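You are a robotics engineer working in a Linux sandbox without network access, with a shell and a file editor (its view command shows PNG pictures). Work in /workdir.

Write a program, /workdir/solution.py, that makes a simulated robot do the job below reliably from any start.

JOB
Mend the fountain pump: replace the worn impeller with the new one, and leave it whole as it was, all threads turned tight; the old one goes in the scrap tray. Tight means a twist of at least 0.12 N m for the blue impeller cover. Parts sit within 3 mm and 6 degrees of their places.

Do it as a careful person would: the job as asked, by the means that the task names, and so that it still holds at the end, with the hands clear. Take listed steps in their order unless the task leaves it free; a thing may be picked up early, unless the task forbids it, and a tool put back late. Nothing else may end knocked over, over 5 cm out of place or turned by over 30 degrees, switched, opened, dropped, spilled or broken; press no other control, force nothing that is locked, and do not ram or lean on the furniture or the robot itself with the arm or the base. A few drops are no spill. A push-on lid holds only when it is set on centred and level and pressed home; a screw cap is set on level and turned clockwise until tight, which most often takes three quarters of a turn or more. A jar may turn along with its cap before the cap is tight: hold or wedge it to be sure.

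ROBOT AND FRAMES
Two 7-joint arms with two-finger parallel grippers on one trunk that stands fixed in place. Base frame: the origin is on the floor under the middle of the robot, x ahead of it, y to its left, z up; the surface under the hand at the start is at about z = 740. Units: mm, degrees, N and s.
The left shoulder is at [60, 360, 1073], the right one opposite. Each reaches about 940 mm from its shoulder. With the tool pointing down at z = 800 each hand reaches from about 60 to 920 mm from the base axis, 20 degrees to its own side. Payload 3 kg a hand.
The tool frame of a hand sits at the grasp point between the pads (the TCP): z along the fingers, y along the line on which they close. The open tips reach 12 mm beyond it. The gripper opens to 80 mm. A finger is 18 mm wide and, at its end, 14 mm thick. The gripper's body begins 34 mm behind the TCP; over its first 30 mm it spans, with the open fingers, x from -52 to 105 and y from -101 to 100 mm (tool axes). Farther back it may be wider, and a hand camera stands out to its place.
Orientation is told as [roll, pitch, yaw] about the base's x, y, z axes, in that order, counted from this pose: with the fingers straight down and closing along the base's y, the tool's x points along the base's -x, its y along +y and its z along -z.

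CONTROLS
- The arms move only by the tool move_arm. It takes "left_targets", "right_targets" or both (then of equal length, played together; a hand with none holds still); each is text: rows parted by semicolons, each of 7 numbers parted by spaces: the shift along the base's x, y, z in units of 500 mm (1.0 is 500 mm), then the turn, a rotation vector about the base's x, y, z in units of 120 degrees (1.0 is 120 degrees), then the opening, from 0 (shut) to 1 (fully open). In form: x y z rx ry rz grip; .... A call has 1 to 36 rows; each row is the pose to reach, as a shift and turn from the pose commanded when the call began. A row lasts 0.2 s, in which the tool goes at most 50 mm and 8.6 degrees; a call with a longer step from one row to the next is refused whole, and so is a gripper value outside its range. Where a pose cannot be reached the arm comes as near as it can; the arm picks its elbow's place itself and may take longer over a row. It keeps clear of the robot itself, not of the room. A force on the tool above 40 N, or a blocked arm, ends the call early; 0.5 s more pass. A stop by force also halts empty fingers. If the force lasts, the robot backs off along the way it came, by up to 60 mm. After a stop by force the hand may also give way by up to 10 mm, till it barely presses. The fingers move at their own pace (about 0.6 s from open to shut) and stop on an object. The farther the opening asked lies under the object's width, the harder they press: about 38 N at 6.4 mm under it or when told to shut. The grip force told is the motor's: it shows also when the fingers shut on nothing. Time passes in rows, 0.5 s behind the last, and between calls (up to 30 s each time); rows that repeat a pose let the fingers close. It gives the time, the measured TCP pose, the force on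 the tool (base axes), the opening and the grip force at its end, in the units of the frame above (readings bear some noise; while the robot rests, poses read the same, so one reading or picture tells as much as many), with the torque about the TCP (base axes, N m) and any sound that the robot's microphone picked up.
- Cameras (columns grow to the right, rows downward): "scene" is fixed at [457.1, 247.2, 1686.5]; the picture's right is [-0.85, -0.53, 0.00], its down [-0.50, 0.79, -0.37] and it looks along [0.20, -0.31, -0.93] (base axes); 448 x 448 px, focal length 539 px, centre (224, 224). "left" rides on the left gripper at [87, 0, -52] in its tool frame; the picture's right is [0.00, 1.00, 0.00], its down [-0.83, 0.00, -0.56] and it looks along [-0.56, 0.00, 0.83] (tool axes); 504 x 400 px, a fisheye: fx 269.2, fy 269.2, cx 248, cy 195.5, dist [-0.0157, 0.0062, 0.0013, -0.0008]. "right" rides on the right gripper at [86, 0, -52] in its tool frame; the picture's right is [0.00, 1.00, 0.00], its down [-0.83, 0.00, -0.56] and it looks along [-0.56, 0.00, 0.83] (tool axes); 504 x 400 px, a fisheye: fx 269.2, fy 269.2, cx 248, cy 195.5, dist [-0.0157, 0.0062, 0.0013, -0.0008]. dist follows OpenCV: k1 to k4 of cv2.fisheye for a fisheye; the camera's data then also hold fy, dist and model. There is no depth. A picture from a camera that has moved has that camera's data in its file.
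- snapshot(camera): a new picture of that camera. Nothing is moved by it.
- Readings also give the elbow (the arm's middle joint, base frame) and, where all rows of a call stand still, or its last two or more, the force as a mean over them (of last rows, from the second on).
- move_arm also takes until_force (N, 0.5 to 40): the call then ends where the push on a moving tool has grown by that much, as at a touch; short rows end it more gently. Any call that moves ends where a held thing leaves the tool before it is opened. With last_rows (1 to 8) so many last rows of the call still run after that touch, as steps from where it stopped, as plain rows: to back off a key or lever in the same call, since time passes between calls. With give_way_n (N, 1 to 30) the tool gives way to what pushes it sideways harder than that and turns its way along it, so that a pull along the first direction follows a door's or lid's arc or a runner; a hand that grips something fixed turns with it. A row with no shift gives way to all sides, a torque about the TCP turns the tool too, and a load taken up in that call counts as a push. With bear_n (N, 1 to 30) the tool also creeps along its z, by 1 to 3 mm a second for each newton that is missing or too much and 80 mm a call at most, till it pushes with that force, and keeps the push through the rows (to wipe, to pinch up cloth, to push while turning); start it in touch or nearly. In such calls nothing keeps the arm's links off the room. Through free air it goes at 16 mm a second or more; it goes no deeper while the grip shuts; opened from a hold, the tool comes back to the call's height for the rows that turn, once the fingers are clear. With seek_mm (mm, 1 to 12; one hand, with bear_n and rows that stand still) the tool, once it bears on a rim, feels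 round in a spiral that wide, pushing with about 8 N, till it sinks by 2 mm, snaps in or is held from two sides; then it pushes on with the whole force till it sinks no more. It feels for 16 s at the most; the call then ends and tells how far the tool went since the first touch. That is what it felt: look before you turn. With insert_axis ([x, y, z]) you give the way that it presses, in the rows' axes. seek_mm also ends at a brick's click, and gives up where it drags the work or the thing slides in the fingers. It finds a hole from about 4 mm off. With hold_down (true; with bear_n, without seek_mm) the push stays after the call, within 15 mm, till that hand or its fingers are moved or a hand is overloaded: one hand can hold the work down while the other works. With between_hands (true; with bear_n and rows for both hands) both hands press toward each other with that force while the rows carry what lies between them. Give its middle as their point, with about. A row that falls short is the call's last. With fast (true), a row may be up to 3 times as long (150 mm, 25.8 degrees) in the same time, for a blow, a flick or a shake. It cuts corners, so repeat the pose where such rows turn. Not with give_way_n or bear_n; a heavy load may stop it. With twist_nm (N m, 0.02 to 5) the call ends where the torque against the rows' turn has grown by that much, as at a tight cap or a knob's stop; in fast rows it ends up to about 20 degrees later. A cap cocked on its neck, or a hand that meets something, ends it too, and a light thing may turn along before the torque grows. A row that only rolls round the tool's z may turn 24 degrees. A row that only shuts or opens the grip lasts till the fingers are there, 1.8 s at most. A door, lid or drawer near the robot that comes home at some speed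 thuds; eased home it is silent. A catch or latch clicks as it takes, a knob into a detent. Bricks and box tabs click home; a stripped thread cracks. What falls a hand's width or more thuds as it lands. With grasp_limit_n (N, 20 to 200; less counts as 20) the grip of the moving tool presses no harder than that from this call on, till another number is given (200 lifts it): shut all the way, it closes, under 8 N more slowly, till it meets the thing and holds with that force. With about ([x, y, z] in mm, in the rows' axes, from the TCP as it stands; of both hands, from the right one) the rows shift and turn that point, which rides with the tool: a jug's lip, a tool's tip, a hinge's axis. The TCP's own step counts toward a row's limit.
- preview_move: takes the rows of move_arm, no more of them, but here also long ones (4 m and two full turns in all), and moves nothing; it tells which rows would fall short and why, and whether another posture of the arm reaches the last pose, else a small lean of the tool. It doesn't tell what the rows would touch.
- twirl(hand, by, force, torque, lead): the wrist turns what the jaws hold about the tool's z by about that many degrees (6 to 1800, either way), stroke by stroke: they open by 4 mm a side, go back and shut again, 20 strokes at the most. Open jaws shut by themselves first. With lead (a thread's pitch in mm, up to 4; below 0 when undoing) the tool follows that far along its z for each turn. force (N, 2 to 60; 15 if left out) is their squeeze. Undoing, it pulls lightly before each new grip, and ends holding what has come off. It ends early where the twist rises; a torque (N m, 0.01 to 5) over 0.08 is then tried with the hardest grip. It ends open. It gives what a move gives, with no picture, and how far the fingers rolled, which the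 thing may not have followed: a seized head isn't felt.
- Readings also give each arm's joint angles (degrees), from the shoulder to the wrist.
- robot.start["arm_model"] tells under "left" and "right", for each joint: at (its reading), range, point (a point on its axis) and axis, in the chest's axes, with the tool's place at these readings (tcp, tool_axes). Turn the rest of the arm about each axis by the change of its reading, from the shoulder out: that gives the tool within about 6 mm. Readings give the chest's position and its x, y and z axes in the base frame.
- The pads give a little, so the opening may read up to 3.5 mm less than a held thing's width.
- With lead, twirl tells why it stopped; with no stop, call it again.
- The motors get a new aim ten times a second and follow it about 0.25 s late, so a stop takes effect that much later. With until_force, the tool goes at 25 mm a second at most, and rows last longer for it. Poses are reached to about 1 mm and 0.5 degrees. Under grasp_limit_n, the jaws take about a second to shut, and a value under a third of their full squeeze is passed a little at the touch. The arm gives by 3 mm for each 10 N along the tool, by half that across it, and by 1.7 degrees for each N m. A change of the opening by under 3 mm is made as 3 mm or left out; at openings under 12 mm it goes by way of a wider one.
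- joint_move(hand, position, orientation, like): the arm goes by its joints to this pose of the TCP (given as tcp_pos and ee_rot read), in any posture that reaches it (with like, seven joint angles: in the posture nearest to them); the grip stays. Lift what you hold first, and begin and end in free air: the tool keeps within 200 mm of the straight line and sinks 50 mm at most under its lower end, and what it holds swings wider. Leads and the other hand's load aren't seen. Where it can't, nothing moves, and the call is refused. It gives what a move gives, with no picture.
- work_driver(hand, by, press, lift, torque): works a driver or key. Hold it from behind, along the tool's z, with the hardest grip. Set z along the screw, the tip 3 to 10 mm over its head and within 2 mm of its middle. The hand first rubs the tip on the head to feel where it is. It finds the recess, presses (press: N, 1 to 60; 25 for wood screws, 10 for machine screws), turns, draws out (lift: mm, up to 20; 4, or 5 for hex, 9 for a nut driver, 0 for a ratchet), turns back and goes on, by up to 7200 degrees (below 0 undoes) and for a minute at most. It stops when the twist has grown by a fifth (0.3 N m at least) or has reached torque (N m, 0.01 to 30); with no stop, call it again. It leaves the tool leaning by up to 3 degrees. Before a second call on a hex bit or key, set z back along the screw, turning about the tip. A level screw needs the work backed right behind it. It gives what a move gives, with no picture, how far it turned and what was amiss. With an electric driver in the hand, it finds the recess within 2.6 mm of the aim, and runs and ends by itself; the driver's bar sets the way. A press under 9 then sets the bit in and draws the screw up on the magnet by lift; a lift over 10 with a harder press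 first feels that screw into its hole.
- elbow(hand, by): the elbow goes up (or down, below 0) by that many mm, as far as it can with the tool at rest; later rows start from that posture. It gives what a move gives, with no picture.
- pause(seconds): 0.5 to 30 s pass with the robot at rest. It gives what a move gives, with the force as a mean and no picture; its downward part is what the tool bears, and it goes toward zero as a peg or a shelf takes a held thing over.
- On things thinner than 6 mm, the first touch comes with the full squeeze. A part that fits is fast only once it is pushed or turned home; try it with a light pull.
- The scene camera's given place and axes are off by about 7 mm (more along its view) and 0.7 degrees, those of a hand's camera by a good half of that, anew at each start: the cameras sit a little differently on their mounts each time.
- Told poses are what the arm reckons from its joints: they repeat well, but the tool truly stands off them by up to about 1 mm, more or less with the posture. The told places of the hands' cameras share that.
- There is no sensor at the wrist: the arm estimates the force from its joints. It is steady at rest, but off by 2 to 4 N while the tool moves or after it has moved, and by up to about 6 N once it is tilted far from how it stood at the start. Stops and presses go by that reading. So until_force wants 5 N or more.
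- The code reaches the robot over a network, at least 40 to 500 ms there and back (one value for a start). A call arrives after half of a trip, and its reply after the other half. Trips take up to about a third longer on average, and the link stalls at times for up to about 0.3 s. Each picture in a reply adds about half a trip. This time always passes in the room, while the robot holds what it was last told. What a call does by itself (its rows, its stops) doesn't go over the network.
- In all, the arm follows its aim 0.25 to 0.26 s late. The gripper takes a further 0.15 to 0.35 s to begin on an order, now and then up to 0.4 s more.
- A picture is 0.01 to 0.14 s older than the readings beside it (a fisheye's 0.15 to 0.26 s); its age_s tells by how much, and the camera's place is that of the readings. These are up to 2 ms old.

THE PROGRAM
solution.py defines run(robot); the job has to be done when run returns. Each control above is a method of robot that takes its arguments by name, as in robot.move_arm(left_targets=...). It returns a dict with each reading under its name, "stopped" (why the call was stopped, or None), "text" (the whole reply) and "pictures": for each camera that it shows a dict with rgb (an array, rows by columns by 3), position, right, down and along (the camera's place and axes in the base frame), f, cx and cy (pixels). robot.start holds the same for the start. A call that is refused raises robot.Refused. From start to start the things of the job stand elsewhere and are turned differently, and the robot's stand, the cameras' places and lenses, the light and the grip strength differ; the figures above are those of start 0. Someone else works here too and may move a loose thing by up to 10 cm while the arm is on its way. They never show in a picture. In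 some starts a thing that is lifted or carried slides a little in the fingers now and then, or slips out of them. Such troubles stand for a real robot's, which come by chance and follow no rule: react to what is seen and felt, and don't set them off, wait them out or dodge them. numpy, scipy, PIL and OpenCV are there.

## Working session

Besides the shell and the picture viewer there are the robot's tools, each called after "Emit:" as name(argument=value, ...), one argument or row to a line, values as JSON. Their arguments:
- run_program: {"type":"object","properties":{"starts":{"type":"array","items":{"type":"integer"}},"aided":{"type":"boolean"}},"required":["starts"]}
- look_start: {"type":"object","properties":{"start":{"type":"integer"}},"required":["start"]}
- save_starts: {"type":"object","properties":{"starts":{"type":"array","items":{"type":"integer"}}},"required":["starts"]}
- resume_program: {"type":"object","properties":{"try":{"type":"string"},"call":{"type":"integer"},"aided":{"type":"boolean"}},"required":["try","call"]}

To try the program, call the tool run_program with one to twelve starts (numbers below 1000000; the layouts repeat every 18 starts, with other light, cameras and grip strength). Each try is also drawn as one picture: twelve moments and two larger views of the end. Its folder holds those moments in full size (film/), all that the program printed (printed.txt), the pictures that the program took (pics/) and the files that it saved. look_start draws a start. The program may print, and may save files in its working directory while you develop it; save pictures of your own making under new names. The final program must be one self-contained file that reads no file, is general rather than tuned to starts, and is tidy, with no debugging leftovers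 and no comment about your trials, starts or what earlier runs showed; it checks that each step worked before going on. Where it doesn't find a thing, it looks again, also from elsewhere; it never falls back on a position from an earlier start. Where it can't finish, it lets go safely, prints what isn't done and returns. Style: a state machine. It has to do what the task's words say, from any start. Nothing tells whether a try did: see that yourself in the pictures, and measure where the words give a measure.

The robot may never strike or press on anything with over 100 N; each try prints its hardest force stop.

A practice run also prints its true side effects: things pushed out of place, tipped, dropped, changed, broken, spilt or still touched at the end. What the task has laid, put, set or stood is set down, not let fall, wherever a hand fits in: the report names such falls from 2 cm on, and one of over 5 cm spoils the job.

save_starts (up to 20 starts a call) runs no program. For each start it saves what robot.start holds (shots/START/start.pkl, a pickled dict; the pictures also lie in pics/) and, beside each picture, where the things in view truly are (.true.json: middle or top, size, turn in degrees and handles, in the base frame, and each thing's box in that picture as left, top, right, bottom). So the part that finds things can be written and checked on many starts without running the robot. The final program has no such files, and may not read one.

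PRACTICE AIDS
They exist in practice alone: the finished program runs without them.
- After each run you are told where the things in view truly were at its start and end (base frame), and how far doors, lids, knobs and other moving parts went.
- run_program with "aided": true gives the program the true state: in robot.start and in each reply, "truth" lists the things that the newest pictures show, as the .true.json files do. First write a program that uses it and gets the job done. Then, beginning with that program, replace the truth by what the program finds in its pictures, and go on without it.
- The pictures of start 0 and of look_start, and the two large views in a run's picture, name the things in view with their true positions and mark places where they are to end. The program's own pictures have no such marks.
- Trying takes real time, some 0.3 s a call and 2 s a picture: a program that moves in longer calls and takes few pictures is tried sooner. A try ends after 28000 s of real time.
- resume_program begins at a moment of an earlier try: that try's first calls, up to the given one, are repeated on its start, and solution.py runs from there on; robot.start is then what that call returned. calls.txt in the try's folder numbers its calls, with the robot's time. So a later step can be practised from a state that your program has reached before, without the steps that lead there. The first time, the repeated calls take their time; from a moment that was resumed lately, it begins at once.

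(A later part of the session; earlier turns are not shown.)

```bash
cd /workdir; ls; ls runs | tail -5; cat tools/build.sh; cat src/1_shapes.py src/2_vision.py
```

```text
__pycache__
pics
runs
shots
solution.py
src
start0
tools
view
017_start4
017_start5
017_start6
017_start7
018_start1
#!/bin/sh
cd /workdir; cat src/[1-9]_*.py > solution.py; [ "$1" = final ] || cat src/debug.py >> solution.py; python3 -m py_compile solution.py && wc -l solution.py
"""Mend the fountain pump: swap the worn impeller for the new one.

The pump is carried to a clear place on the bench. There the right hand holds its body while the
left hand takes off cage, cover and worn impeller, and fits the new impeller, cover and cage.
The pump then goes back to where it stood, and the worn impeller into the scrap tray.
Things are found by fitting their outlines to the pictures of the hand cameras.

Lengths are in mm, angles in degrees, forces in N and torques in N m.
"""
from functools import lru_cache
from itertools import product
from typing import NamedTuple

import cv2
import numpy as np
from scipy.ndimage import map_coordinates
from scipy.spatial import ConvexHull
from scipy.spatial.transform import Rotation

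BENCH = 740.0
UP = np.array([0.0, 0.0, 1.0])


# ---------------------------------------------------------------- geometry

def turned(yaw, tilt=0.0):
    """Axes tilted about their y, then turned about the vertical."""
    cy, sy = np.cos(np.radians(yaw)), np.sin(np.radians(yaw))
    ct, st = np.cos(np.radians(tilt)), np.sin(np.radians(tilt))
    return np.array([[cy * ct, -sy, cy * st], [sy * ct, cy, sy * st], [-st, 0.0, ct]])


def heading(vector):
    return np.degrees(np.arctan2(vector[1], vector[0]))


def wrapped(angle):
    return (angle + 180) % 360 - 180


def apart(a, b):
    """Distance between two places, seen from above."""
    return np.hypot(a[0] - b[0], a[1] - b[1])


def along_ring(corners, spacing):
    """Points along a closed polygon."""
    sides = zip(corners, np.roll(corners, -1, axis=0))
    return np.vstack([np.linspace(a, b, int(np.linalg.norm(b - a) / spacing) + 1, endpoint=False)
                      for a, b in sides])


def cylinder(radius, low, high, x=0.0):
    angles = np.radians(np.arange(0, 360, 15))
    ring = np.c_[x + radius * np.cos(angles), radius * np.sin(angles)]
    return np.vstack([np.c_[ring, np.full(len(ring), z)] for z in (low, high)])


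def box(xs, ys, zs, bevel=0.0):
    corners = np.array(list(product(xs, ys, zs)), float)
    if not bevel:
        return corners
    inward = np.sign(corners.mean(axis=0) - corners) * bevel
    return np.vstack([corners + inward * mask for mask in 1 - np.eye(3)])


class Shape:
    """A solid made of convex pieces, each given by its corners."""

    def __init__(self, *pieces):
        self.pieces = [np.array(piece, float) for piece in pieces]
        hulls = [ConvexHull(piece) for piece in self.pieces]
        self.planes = [np.unique(hull.equations.round(4), axis=0) for hull in hulls]
        edges = np.vstack([along_ring(hull.points[face], 8) for hull in hulls for face in hull.simplices])
        self.points = edges[np.unique((edges / 7).round(), axis=0, return_index=True)[1]]
        corners = np.vstack(self.pieces)
        self.middle = (corners.min(axis=0) + corners.max(axis=0)) / 2
        self.radius = np.linalg.norm(corners - self.middle, axis=1).max()

    def distance(self, points):
        """How near these points come to the solid; below zero where they are inside."""
        points = points[np.linalg.norm(points - self.middle, axis=1) < self.radius + 40]
        if not len(points):
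            return 40.0
        return min((points @ planes[:, :3].T + planes[:, 3]).max(axis=1).min() for planes in self.planes)


class Body(NamedTuple):
    """A shape at a place."""
    shape: Shape
    origin: np.ndarray
    axes: np.ndarray

    def to_world(self, points):
        return points @ self.axes.T + self.origin

    def to_local(self, points):
        return (points - self.origin) @ self.axes

    def gap(self, other):
        """Free space between two bodies, told up to 40 mm."""
        if np.linalg.norm(self.to_world(self.shape.middle) - other.to_world(other.shape.middle)) \
                > self.shape.radius + other.shape.radius + 40:
            return 40.0
        return min(40.0, self.shape.distance(self.to_local(other.to_world(other.shape.points))),
                   other.shape.distance(other.to_local(self.to_world(self.shape.points))))


# ---------------------------------------------------------------- the things and the hand

IMPELLER = Shape(cylinder(9.5, 0, 34), cylinder(15, 34, 36.5), cylinder(12.5, 36.5, 44), cylinder(6.3, 44, 66))
TRAY = Shape(box((-64, 64), (-49, 49), (0, 4)),
             *(box((side * 63, side * 69), (-51, 51), (0, 34)) for side in (-1, 1)),
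             *(box((-66, 66), (side * 48, side * 54), (0, 34)) for side in (-1, 1)))
LEAFLET = Shape(*([(x, y + width, z) for x, z in ((0, 0), (135, 265), (193, 0)) for width in (0, 140)]
                  for y in (-210, -70, 70)))


class Part(NamedTuple):
    shape: Shape
    colour: str
    width: float = 0.0      # between the fingers
    grip: float = 0.0       # height of the grasp point over its foot
    seat: float = 0.0       # height of its foot over the bench when it is home in the pump


PARTS = {
    'cage': Part(Shape(cylinder(29, 0, 42)), 'grey', 58, 28, 58),
    'cover': Part(Shape(cylinder(24, 0, 24)), 'blue', 47, 16.5, 58),
    'worn impeller': Part(IMPELLER, 'ochre', 12.5, 60, 26),
    'new impeller': Part(IMPELLER, 'grey', 12.5, 60, 26),
    'tray': Part(TRAY, 'red'),
    'leaflet': Part(LEAFLET, 'grey'),
}


@lru_cache(maxsize=None)
def pump_part(topmost):
    """The pump with this part outermost. It stands on its impeller's axis, the nozzle toward +x."""
    pieces = [box((-33.5, 67.5), (-29, 29), (5, 57.5), bevel=4.4), cylinder(19, 58, 72),
              cylinder(8, 58, 87, x=53), box((67, 78), (-5, 5), (14, 24))]
    if topmost is None:
        return Part(Shape(*pieces), 'grey')
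    part = PARTS[topmost]
    pieces += [piece + part.seat * UP for piece in part.shape.pieces]
    if topmost == 'cover':
        pieces.append(cylinder(6.3, 82, 92))
    return Part(Shape(*pieces), 'grey', part.width, part.seat + part.grip)


def finger_pieces(opening):
    """Both fingers in the tool frame: tip, slanted link and root."""
    tip = box((-9, 9), (0, 14.4), (-3.5, 11.3))
    link = np.vstack([box((-9, 9), (7.5, 15.5), (-3.5,)), box((-11, 11), (17, 25.5), (-20.2,))])
    root = box((-11, 11), (11, 25.5), (-40, -20.2))
    return [(piece + (0, opening / 2, 0)) * (1, side, 1) for piece in (tip, link, root) for side in (-1, 1)]


@lru_cache(maxsize=None)
def finger_shape(opening):
    return Shape(*finger_pieces(opening))


@lru_cache(maxsize=None)
def hand_shape(opening):
    """All that must stay clear of the room: fingers, housing, camera and wrist."""
    tips = [box((-9, 9), (side * opening / 2, side * (opening / 2 + 14)), (0, 12)) for side in (-1, 1)]
    return Shape(*finger_pieces(opening), *tips, box((-32, 32), (-101, 101), (-105, -34)),
                 box((-52, 0), (-40, 40), (-105, -45)), box((0, 105), (-35, 35), (-105, -34)),
                 cylinder(55, -260, -105))


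# ---------------------------------------------------------------- vision

def disc(radius):
    return cv2.getStructuringElement(cv2.MORPH_ELLIPSE, (2 * radius + 1,) * 2)


class View:
    """One picture of a hand camera. Colours are told apart by how they differ from the bench's wood."""

    def __init__(self, picture, fingers, mount_error):
        self.picture = picture
        self.fingers = fingers
        self.eye = np.array(picture['position']) + fingers.axes @ mount_error
        self.axes = np.column_stack([picture[name] for name in ('right', 'down', 'along')])
        self.centre = np.array([picture['cx'], picture['cy']])
        self.focal = np.array([picture['f'], picture.get('fy', picture['f'])])
        self.size = picture['rgb'].shape[:2]
        pixels = np.dstack(np.meshgrid(np.arange(self.size[1]), np.arange(self.size[0])))
        rays = self.rays(pixels)
        in_tool = rays @ fingers.axes
        housing = in_tool[..., 2] < -0.36 * in_tool[..., 0]
        self.blind = housing | (rays @ self.axes[:, 2] < 0.53)
        spots = self.hit(pixels, BENCH)
        self.on_bench = ((rays[..., 2] < -0.05) & (spots[..., 0] > 270) & (spots[..., 0] < 1100)
                         & (abs(spots[..., 1]) < 520))
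        self.colours = self.sort_colours()
        self.fields = {}

    def sort_colours(self):
        """For each colour a picture that is above zero where that colour is seen."""
        logs = np.log(cv2.GaussianBlur(self.picture['rgb'].astype(np.float32), (0, 0), 0.7) + 1)
        red, blue = logs[..., 0] - logs[..., 1], logs[..., 2] - logs[..., 1]
        usable = self.on_bench & ~self.blind & ~self.painted([self.fingers], 15)
        warmth = red - blue
        counts, levels = np.histogram(warmth[usable], bins=80, range=(0.0, 0.8))
        counts = np.convolve(counts, [1, 2, 3, 2, 1], 'same')
        warmest_peak = np.flatnonzero(counts >= 0.4 * counts.max())[-1]
        wood = usable & (abs(warmth - levels[warmest_peak] + 0.02) < 0.07)
        if not wood.any():
            wood = ~self.blind
        red, blue = red - np.median(red[wood]), blue - np.median(blue[wood])
        self.brightness = np.exp(logs[..., 1] - np.median(logs[..., 1][wood]))
        greyness, redness = 3.1 * blue - 2.1 * red, 3.1 * red + 2.1 * blue
        # Blur hides the rim of a dark thing from the hue alone; there half of the wood's tint is left.
        tint = self.brightness * np.clip(1 - greyness, 0, 1.2)
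        dark_rim = np.minimum(0.55 * cv2.dilate(tint, disc(3)) - tint, cv2.dilate(greyness, disc(2)) - 0.35)
        return {'grey': np.maximum(greyness - 0.35, dark_rim), 'blue': greyness - 2.0,
                'red': redness - 0.8, 'ochre': np.minimum(-greyness - 0.6, 0.6 - redness)}

    def bent(self, angle):
        """The lens's factor on a ray's angle from its axis."""
        return np.polyval([*self.picture['dist'][::-1], 1], np.minimum(angle, 1.4) ** 2)

    def project(self, points):
        local = (points - self.eye) @ self.axes
        off_axis = np.hypot(local[..., 0], local[..., 1]) + 1e-9
        angle = np.arctan2(off_axis, local[..., 2])
        return self.centre + self.focal * local[..., :2] * (angle * self.bent(angle) / off_axis)[..., None]

    def rays(self, pixels):
        flat = (np.asarray(pixels) - self.centre) / self.focal
        radius = np.linalg.norm(flat, axis=-1, keepdims=True) + 1e-9
        angle = radius / self.bent(radius / self.bent(radius))
        return np.concatenate([flat / radius * np.sin(angle), np.cos(angle)], axis=-1) @ self.axes.T

    def hit(self, pixels, height):
        rays = self.rays(pixels)
        return self.eye + rays * (height - self.eye[2]) / np.minimum(rays[..., 2:], -1e-3)

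    def rims(self, body):
        """The outline of each piece of a body, as points in the room."""
        for piece in body.shape.pieces:
            corners = body.to_world(piece)
            rays = corners - self.eye
            distance = np.linalg.norm(rays.mean(axis=0))
            ahead = rays.mean(axis=0) / distance
            if (rays @ self.axes[:, 2]).max() > 0 and ahead @ self.axes[:, 2] > -0.3:
                across = np.linalg.svd(ahead[None])[2][1:].T
                flat = rays @ across / np.maximum(rays @ ahead, 5)[:, None]
                hull = cv2.convexHull(flat.astype(np.float32), returnPoints=False).ravel()
                yield along_ring(corners[hull], distance / 90)

    def painted(self, bodies, grow=0):
        """The pixels that these bodies cover, grown or shrunk by so many pixels."""
        mask = np.zeros(self.size, np.uint8)
        for body in bodies:
            for rim in self.rims(body):
                cv2.fillPoly(mask, [np.round(self.project(rim) * 16).astype(np.int32)], 1, shift=4)
        if grow:
            mask = (cv2.dilate if grow > 0 else cv2.erode)(mask, disc(abs(grow)))
        return mask > 0

    def field(self, colour):
        """Signed distance in pixels to the edge of a colour's patches, at twice the resolution."""
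        if colour not in self.fields:
            mask = (cv2.resize(self.colours[colour], None, fx=2, fy=2) > 0).astype(np.uint8)
            mask = cv2.morphologyEx(mask, cv2.MORPH_OPEN, disc(2))
            mask = cv2.morphologyEx(mask, cv2.MORPH_CLOSE, disc(2))
            for outline in cv2.findContours(mask, cv2.RETR_LIST, cv2.CHAIN_APPROX_SIMPLE)[0]:
                if cv2.contourArea(outline) < 400:
                    cv2.drawContours(mask, [outline], 0, 1, cv2.FILLED)
            inside, outside = (cv2.distanceTransform(m, cv2.DIST_L2, 5) for m in (mask, 1 - mask))
            signed = np.where(mask > 0, 0.5 - inside, np.minimum(outside, 999) - 0.5) / 2
            self.fields[colour] = cv2.GaussianBlur(signed.astype(np.float32), (0, 0), 1)
        return self.fields[colour]


class Sight:
    """A view searched for one colour, less the parts that other known things cover."""

    def __init__(self, view, colour, covered=()):
        self.view = view
        self.field = view.field(colour)
        self.hidden = view.blind | view.painted(covered, 5)

    def misfit(self, points):
        column, row = self.view.project(points).T
        return map_coordinates(self.field, [2 * row + 0.5, 2 * column + 0.5], order=1, mode='nearest')

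    def outline(self, body):
        """The points of a body's outline that can be seen, and which share of it they are."""
        points = np.vstack([np.empty((0, 3)), *self.view.rims(body)])
        column, row = np.round(self.view.project(points)).astype(int).T
        framed = (row > 1) & (row < self.view.size[0] - 2) & (column > 1) & (column < self.view.size[1] - 2)
        row, column = row * framed, column * framed
        outer = ~(self.view.painted([body], -2)[row, column] & framed)
        seen = outer & framed & ~self.hidden[row, column]
        return points[seen], seen.sum() / max(outer.sum(), 1)

    def patches(self, shape, anywhere=False):
        """Places where a patch of the colour has about the size of this shape."""
        mask = (self.field[::2, ::2] < 0) & ~self.hidden & (self.view.on_bench | anywhere)
        _, _, stats, middles = cv2.connectedComponentsWithStats(mask.astype(np.uint8))
        for area, middle in sorted(zip(stats[1:, cv2.CC_STAT_AREA], middles[1:]), key=lambda p: -p[0])[:6]:
            place = self.view.hit(middle, BENCH + 0.8 * shape.middle[2])
            pixels_per_mm = self.view.focal[0] / np.linalg.norm(place - self.view.eye)
            if 0.15 < area / (shape.radius * pixels_per_mm) ** 2 < 6:
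                yield place


class Match(NamedTuple):
    """A fitted body. Its quality is about the share of its outline that lies on an edge in the pictures."""
    body: Body
    values: np.ndarray
    quality: float


def fit(sights, place, guess, slack, scales=(10, 5, 2, 1)):
    """Vary the values of place(values) -> Body, each by about its slack, till its outline fits."""
    guess = values = np.array(guess, float)
    nudges = np.eye(len(guess))
    prior = nudges / np.square(slack)

    def misfits(trial):
        moved = place(trial)
        return np.concatenate([sight.misfit(moved.to_world(outline)) for sight, outline in zip(sights, outlines)])

    for scale in scales:
        body = place(values)
        outlines = [body.to_local(sight.outline(body)[0]) for sight in sights]
        for _ in range(4):
            errors = misfits(values)
            slopes = np.array([misfits(values + nudge / 2) - misfits(values - nudge / 2) for nudge in nudges])
            weighted = slopes / (1 + (errors / scale) ** 2)
            values = values - np.linalg.solve(weighted @ slopes.T + prior + 0.05 * nudges,
                                              weighted @ errors + prior @ (values - guess))
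    body = place(values)
    outlines, shares = zip(*(sight.outline(body) for sight in sights))
    errors = np.concatenate([sight.misfit(outline) for sight, outline in zip(sights, outlines)])
    on_edge = np.exp(-(errors / 2) ** 2).sum() / (len(errors) + 10)
    return Match(body, values, on_edge * min(1.0, max(shares) / 0.6))


def best(matches):
    return max(matches, key=lambda match: match.quality, default=Match(None, None, 0.0))


def resting(shape, tilt):
    """How a shape rests on the bench at this tilt: (x, y, heading) -> Body."""
    lift = -(np.vstack(shape.pieces) @ turned(0, tilt).T)[:, 2].min()
    return lambda values: Body(shape, np.array([values[0], values[1], BENCH + lift]), turned(values[2], tilt))
```

```bash
cd /workdir; cat src/3_arm.py src/4_bench.py
```

```text
# ---------------------------------------------------------------- the arms

class Setback(Exception):
    """A step did not work; its state is tried again."""


class Pose(NamedTuple):
    """A hand's grasp point and bearing. The jaws always close level; a tilt above 0 lifts the camera."""
    point: np.ndarray
    yaw: float
    tilt: float = 0.0

    @property
    def axes(self):
        return turned(self.yaw, 180 + self.tilt)

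    def raised(self, height):
        return self._replace(point=self.point + height * UP)

    def at_height(self, z):
        return self.raised(z - self.point[2])

    def steps_to(self, goal, length, angle):
        turn = np.hypot(goal.yaw - self.yaw, goal.tilt - self.tilt)
        count = int(max(np.linalg.norm(goal.point - self.point) / length, turn / angle)) + 1
        return [Pose(*(a + (b - a) * step / count for a, b in zip(self, goal))) for step in range(1, count + 1)]


class Arm:
    """One arm with its hand and camera."""

    def __init__(self, robot, side):
        self.robot, self.side = robot, side
        self.sign = 1 if side == 'left' else -1
        self.shoulder = np.array([60.0, 360.0 * self.sign, 1073.0])
        self.rest = Pose(np.array([420.0, 380.0 * self.sign, 1000.0]), 0.0)
        self.mount_error = np.zeros(3)
        self.opening = 80.0
        self.held = None        # the name of what the hand carries
        self.load = None        # its body, in the tool frame
        self.sounds = []
        self.read(robot.start)
        self.pose = Pose(self.point, 0.0)
        self.adopt_measured_pose()

    def read(self, reply):
        self.point = np.array(reply[f'{self.side}_tcp_pos'])
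        turn = Rotation.from_euler('xyz', reply[f'{self.side}_ee_rot'], degrees=True)
        self.axes = turn.as_matrix() @ turned(0, 180)
        self.width = reply[f'{self.side}_grip_width']
        self.force = np.array(reply.get(f'{self.side}_mean force', reply[f'{self.side}_contact_force']))
        self.twist = reply[f'{self.side}_torque'][2]
        self.sounds += [line for line in reply['text'].splitlines() if line.startswith('heard')]
        return reply

    def adopt_measured_pose(self):
        yaw = self.pose.yaw + wrapped(heading(self.axes[:, 1]) - 90 - self.pose.yaw)
        ahead = self.axes[:, 2] @ turned(yaw)
        self.pose = Pose(self.point, yaw, np.degrees(np.arctan2(-ahead[0], -ahead[2])))
        self.aimed_axes = self.axes

    def is_at(self, pose, tolerance):
        turn = Rotation.from_matrix(self.axes.T @ pose.axes).magnitude()
        return np.linalg.norm(self.point - pose.point) < tolerance and np.degrees(turn) < tolerance * 0.7

    def targets(self, poses):
        rows = [[*(pose.point - self.pose.point) / 500,
                 *Rotation.from_matrix(pose.axes @ self.aimed_axes.T).as_rotvec(degrees=True) / 120,
                 self.opening / 80] for pose in poses]
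        return {f'{self.side}_targets': '; '.join(' '.join(f'{value:.6f}' for value in row) for row in rows)}

    def move(self, goal=None, step=45, turn=8, still=0, **options):
        """Go straight to a pose, in rows of this length and angle. Tells why the arm stopped, if it did."""
        goal = goal or self.pose
        poses = self.pose.steps_to(goal, step, turn) + [goal] * still
        while poses:
            count = next((i for i, pose in enumerate(poses) if abs(pose.yaw - self.pose.yaw) > 150), 36)
            batch, poses = poses[:min(count, 36)], poses[min(count, 36):]
            stopped = self.read(self.robot.move_arm(**self.targets(batch), **options))['stopped']
            self.pose, self.aimed_axes = batch[-1], batch[-1].axes
            if stopped or 'bear_n' in options or not self.is_at(self.pose, 4):
                self.adopt_measured_pose()
            if self.held and self.width < self.held_width - 4:
                raise Setback(f'the {self.held} slipped out of the fingers')
            if stopped:
                return stopped
        return None

    def go(self, goal, **options):
        """Move through free air, and make sure that the hand arrives."""
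        for _ in range(3):
            stopped = self.move(goal, **options)
            if stopped and 'force' in stopped:
                break
            if self.is_at(goal, 4):
                return
        raise Setback(f'the {self.side} hand did not get to its pose')

    def feel_to(self, goal, force=6, step=3):
        """Move gently till the pose is reached (True) or the hand truly bears on something (False)."""
        for _ in range(8):
            before = self.point
            if not self.move(goal, step=step, until_force=force):
                return True
            if np.linalg.norm(self.point - before) < 0.8:
                break
        return False

    def open(self, opening):
        self.held = self.load = None
        self.opening = min(opening, 80)
        self.move(still=1)

    def shut(self, width, force=200):
        """Close the fingers. Tells whether they found something of this width."""
        self.opening = 0
        self.move(still=2, grasp_limit_n=force)
        self.held_width = self.width
        return abs(self.width - width) < 3.5

    def take_load(self, name, body):
        self.held = name
        self.load = Body(body.shape, (body.origin - self.point) @ self.axes, self.axes.T @ body.axes)

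    def load_at(self, pose=None):
        point, axes = (pose.point, pose.axes) if pose else (self.point, self.axes)
        return Body(self.load.shape, point + axes @ self.load.origin, axes @ self.load.axes)

    def hand(self):
        return Body(hand_shape(round(self.width)), self.point, self.axes)

    def look(self):
        """A picture, taken once the arm has been at rest for longer than a picture is old."""
        self.read(self.robot.pause(seconds=0.5))
        picture = self.read(self.robot.snapshot(camera=self.side))['pictures'][self.side]
        return View(picture, Body(finger_shape(round(self.width)), self.point, self.axes), self.mount_error)

    def within_reach(self, pose):
        """A quick guess from the arm's length and the range of its wrist."""
        wrist = pose.point - 207 * pose.axes[:, 2] - self.shoulder
        along = wrist @ pose.axes[:, 2]
        across = np.sqrt(wrist @ wrist - along ** 2) - 88
        return 230 < np.hypot(along, across) < 708 and -195 < self.sign * (pose.yaw - heading(wrist)) < 105

    def can_follow(self, *poses):
        """Whether the robot itself finds this way to be in reach."""
        rows = [row for a, b in zip((self.pose, *poses), poses) for row in a.steps_to(b, 400, 60)]
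        try:
            return 'fall short' not in self.robot.preview_move(**self.targets(rows))['text']
        except self.robot.Refused:
            return False


# ---------------------------------------------------------------- what is on the bench

GOOD = 0.45             # least quality of a match that is believed
TRAVEL = BENCH + 160    # height at which an empty hand clears all but the leaflet
LOOK = 65               # how far over a grasp the hand stops to look
RESTING_TILTS = {'cage': (0, 90), 'cover': (0, 90), 'worn impeller': (0, 81), 'new impeller': (0, 81)}


def tilt_of(body):
    return np.degrees(np.arccos(np.clip(body.axes[2, 2], -1, 1)))


def yaw_of(body):
    return heading(body.axes[:, 1]) - 90


class Bench:
    """Where things are, how they are found, and what room they leave."""

    def __init__(self, arms):
        self.arms = arms
        self.things = {}
        self.stack = ['worn impeller', 'cover', 'cage']     # the parts on the pump, innermost first

    def part(self, name):
        return pump_part(self.stack[-1] if self.stack else None) if name == 'pump' else PARTS[name]

    def restack(self, stack):
        self.stack = stack
        self.things['pump'] = self.things['pump']._replace(shape=self.part('pump').shape)

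    def sights(self, views, name, colour=None):
        colour = colour or self.part(name).colour
        alike = [body for other, body in self.things.items()
                 if other != name and (other in ('pump', 'leaflet') or colour == 'grey' != other != 'tray')]
        hands = [arm.hand() for arm in self.arms]
        return [Sight(view, colour, [view.fingers, *alike, *(h for h in hands if apart(h.origin, view.eye) > 110)])
                for view in views]

    def refit(self, views, name):
        """Fit a thing where it is believed to be."""
        body = self.things[name]
        place = resting(self.part(name).shape, tilt_of(body))
        return fit(self.sights(views, name), place, (*body.origin[:2], yaw_of(body)), (20, 20, 20))

    def detect(self, views, name):
        """The best fit of a thing anywhere in these views, in any way that it can rest."""
        shape, sights = self.part(name).shape, self.sights(views, name)
        large = name == 'leaflet'
        scales = (60, 30, 15, 5, 2) if large else (10, 5, 2, 1)
        matches = []
        for spot in [spot for sight in sights for spot in sight.patches(shape, anywhere=large)]:
            for tilt in RESTING_TILTS.get(name, (0,)):
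                for yaw in range(0, 360, 60) if tilt or name in ('pump', 'tray') else (0,):
                    start = spot - turned(yaw, tilt) @ shape.middle * (not large)
                    matches.append(fit(sights, resting(shape, tilt), (*start[:2], yaw), (100, 100, 200), scales))
        return best(matches)

    def update(self, views, name):
        """Find a thing in these views, or forget where it is."""
        match = self.refit(views, name) if name in self.things else best([])
        if match.quality < GOOD + 0.1:
            match = best([match, self.detect(views, name)])
        if match.quality < GOOD:
            self.things.pop(name, None)
            return False
        self.things[name] = match.body
        return True

    def room(self, arm, pose, opening=None, ignoring=(), load=None):
        """The least gap that a hand and its load leave at a pose; below zero they collide."""
        hand = Body(hand_shape(round(opening or arm.width)), pose.point, pose.axes)
        if hand.to_world(hand.shape.points)[:, 2].min() < BENCH + 2:
            return -1.0
        movers = [hand] + ([load] if load else [arm.load_at(pose)] if arm.load else [])
        others = [body for name, body in self.things.items() if name not in ignoring]
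        others += [other.hand() for other in self.arms if other is not arm and other.side not in ignoring]
        return min(mover.gap(other) for mover in movers for other in others)

    def route(self, arm, start, goal):
        """Poses that lead from start to goal with room to spare, or None."""
        margin = min(14.0, self.room(arm, start) - 2, self.room(arm, goal) - 2)

        def clear(a, b):
            steps = a.steps_to(b, 14, 7)
            return all(self.room(arm, pose) > max(margin, 1) for pose in steps[::4] + steps)

        if clear(start, goal):
            return [goal]
        height = max(start.point[2], goal.point[2])
        spots = sorted((np.array([x, y, height]) for x in range(360, 820, 45) for y in range(-400, 460, 45)),
                       key=lambda spot: apart(start.point, spot) + apart(spot, goal.point))
        for spot, share in product(spots[:110], (0.5, 0.0, 1.0)):
            via = Pose(spot, *(a + (b - a) * share for a, b in zip(start[1:], goal[1:])))
            if arm.within_reach(via) and self.room(arm, via) > margin and clear(start, via) and clear(via, goal):
                return [via, goal]
        return None
```

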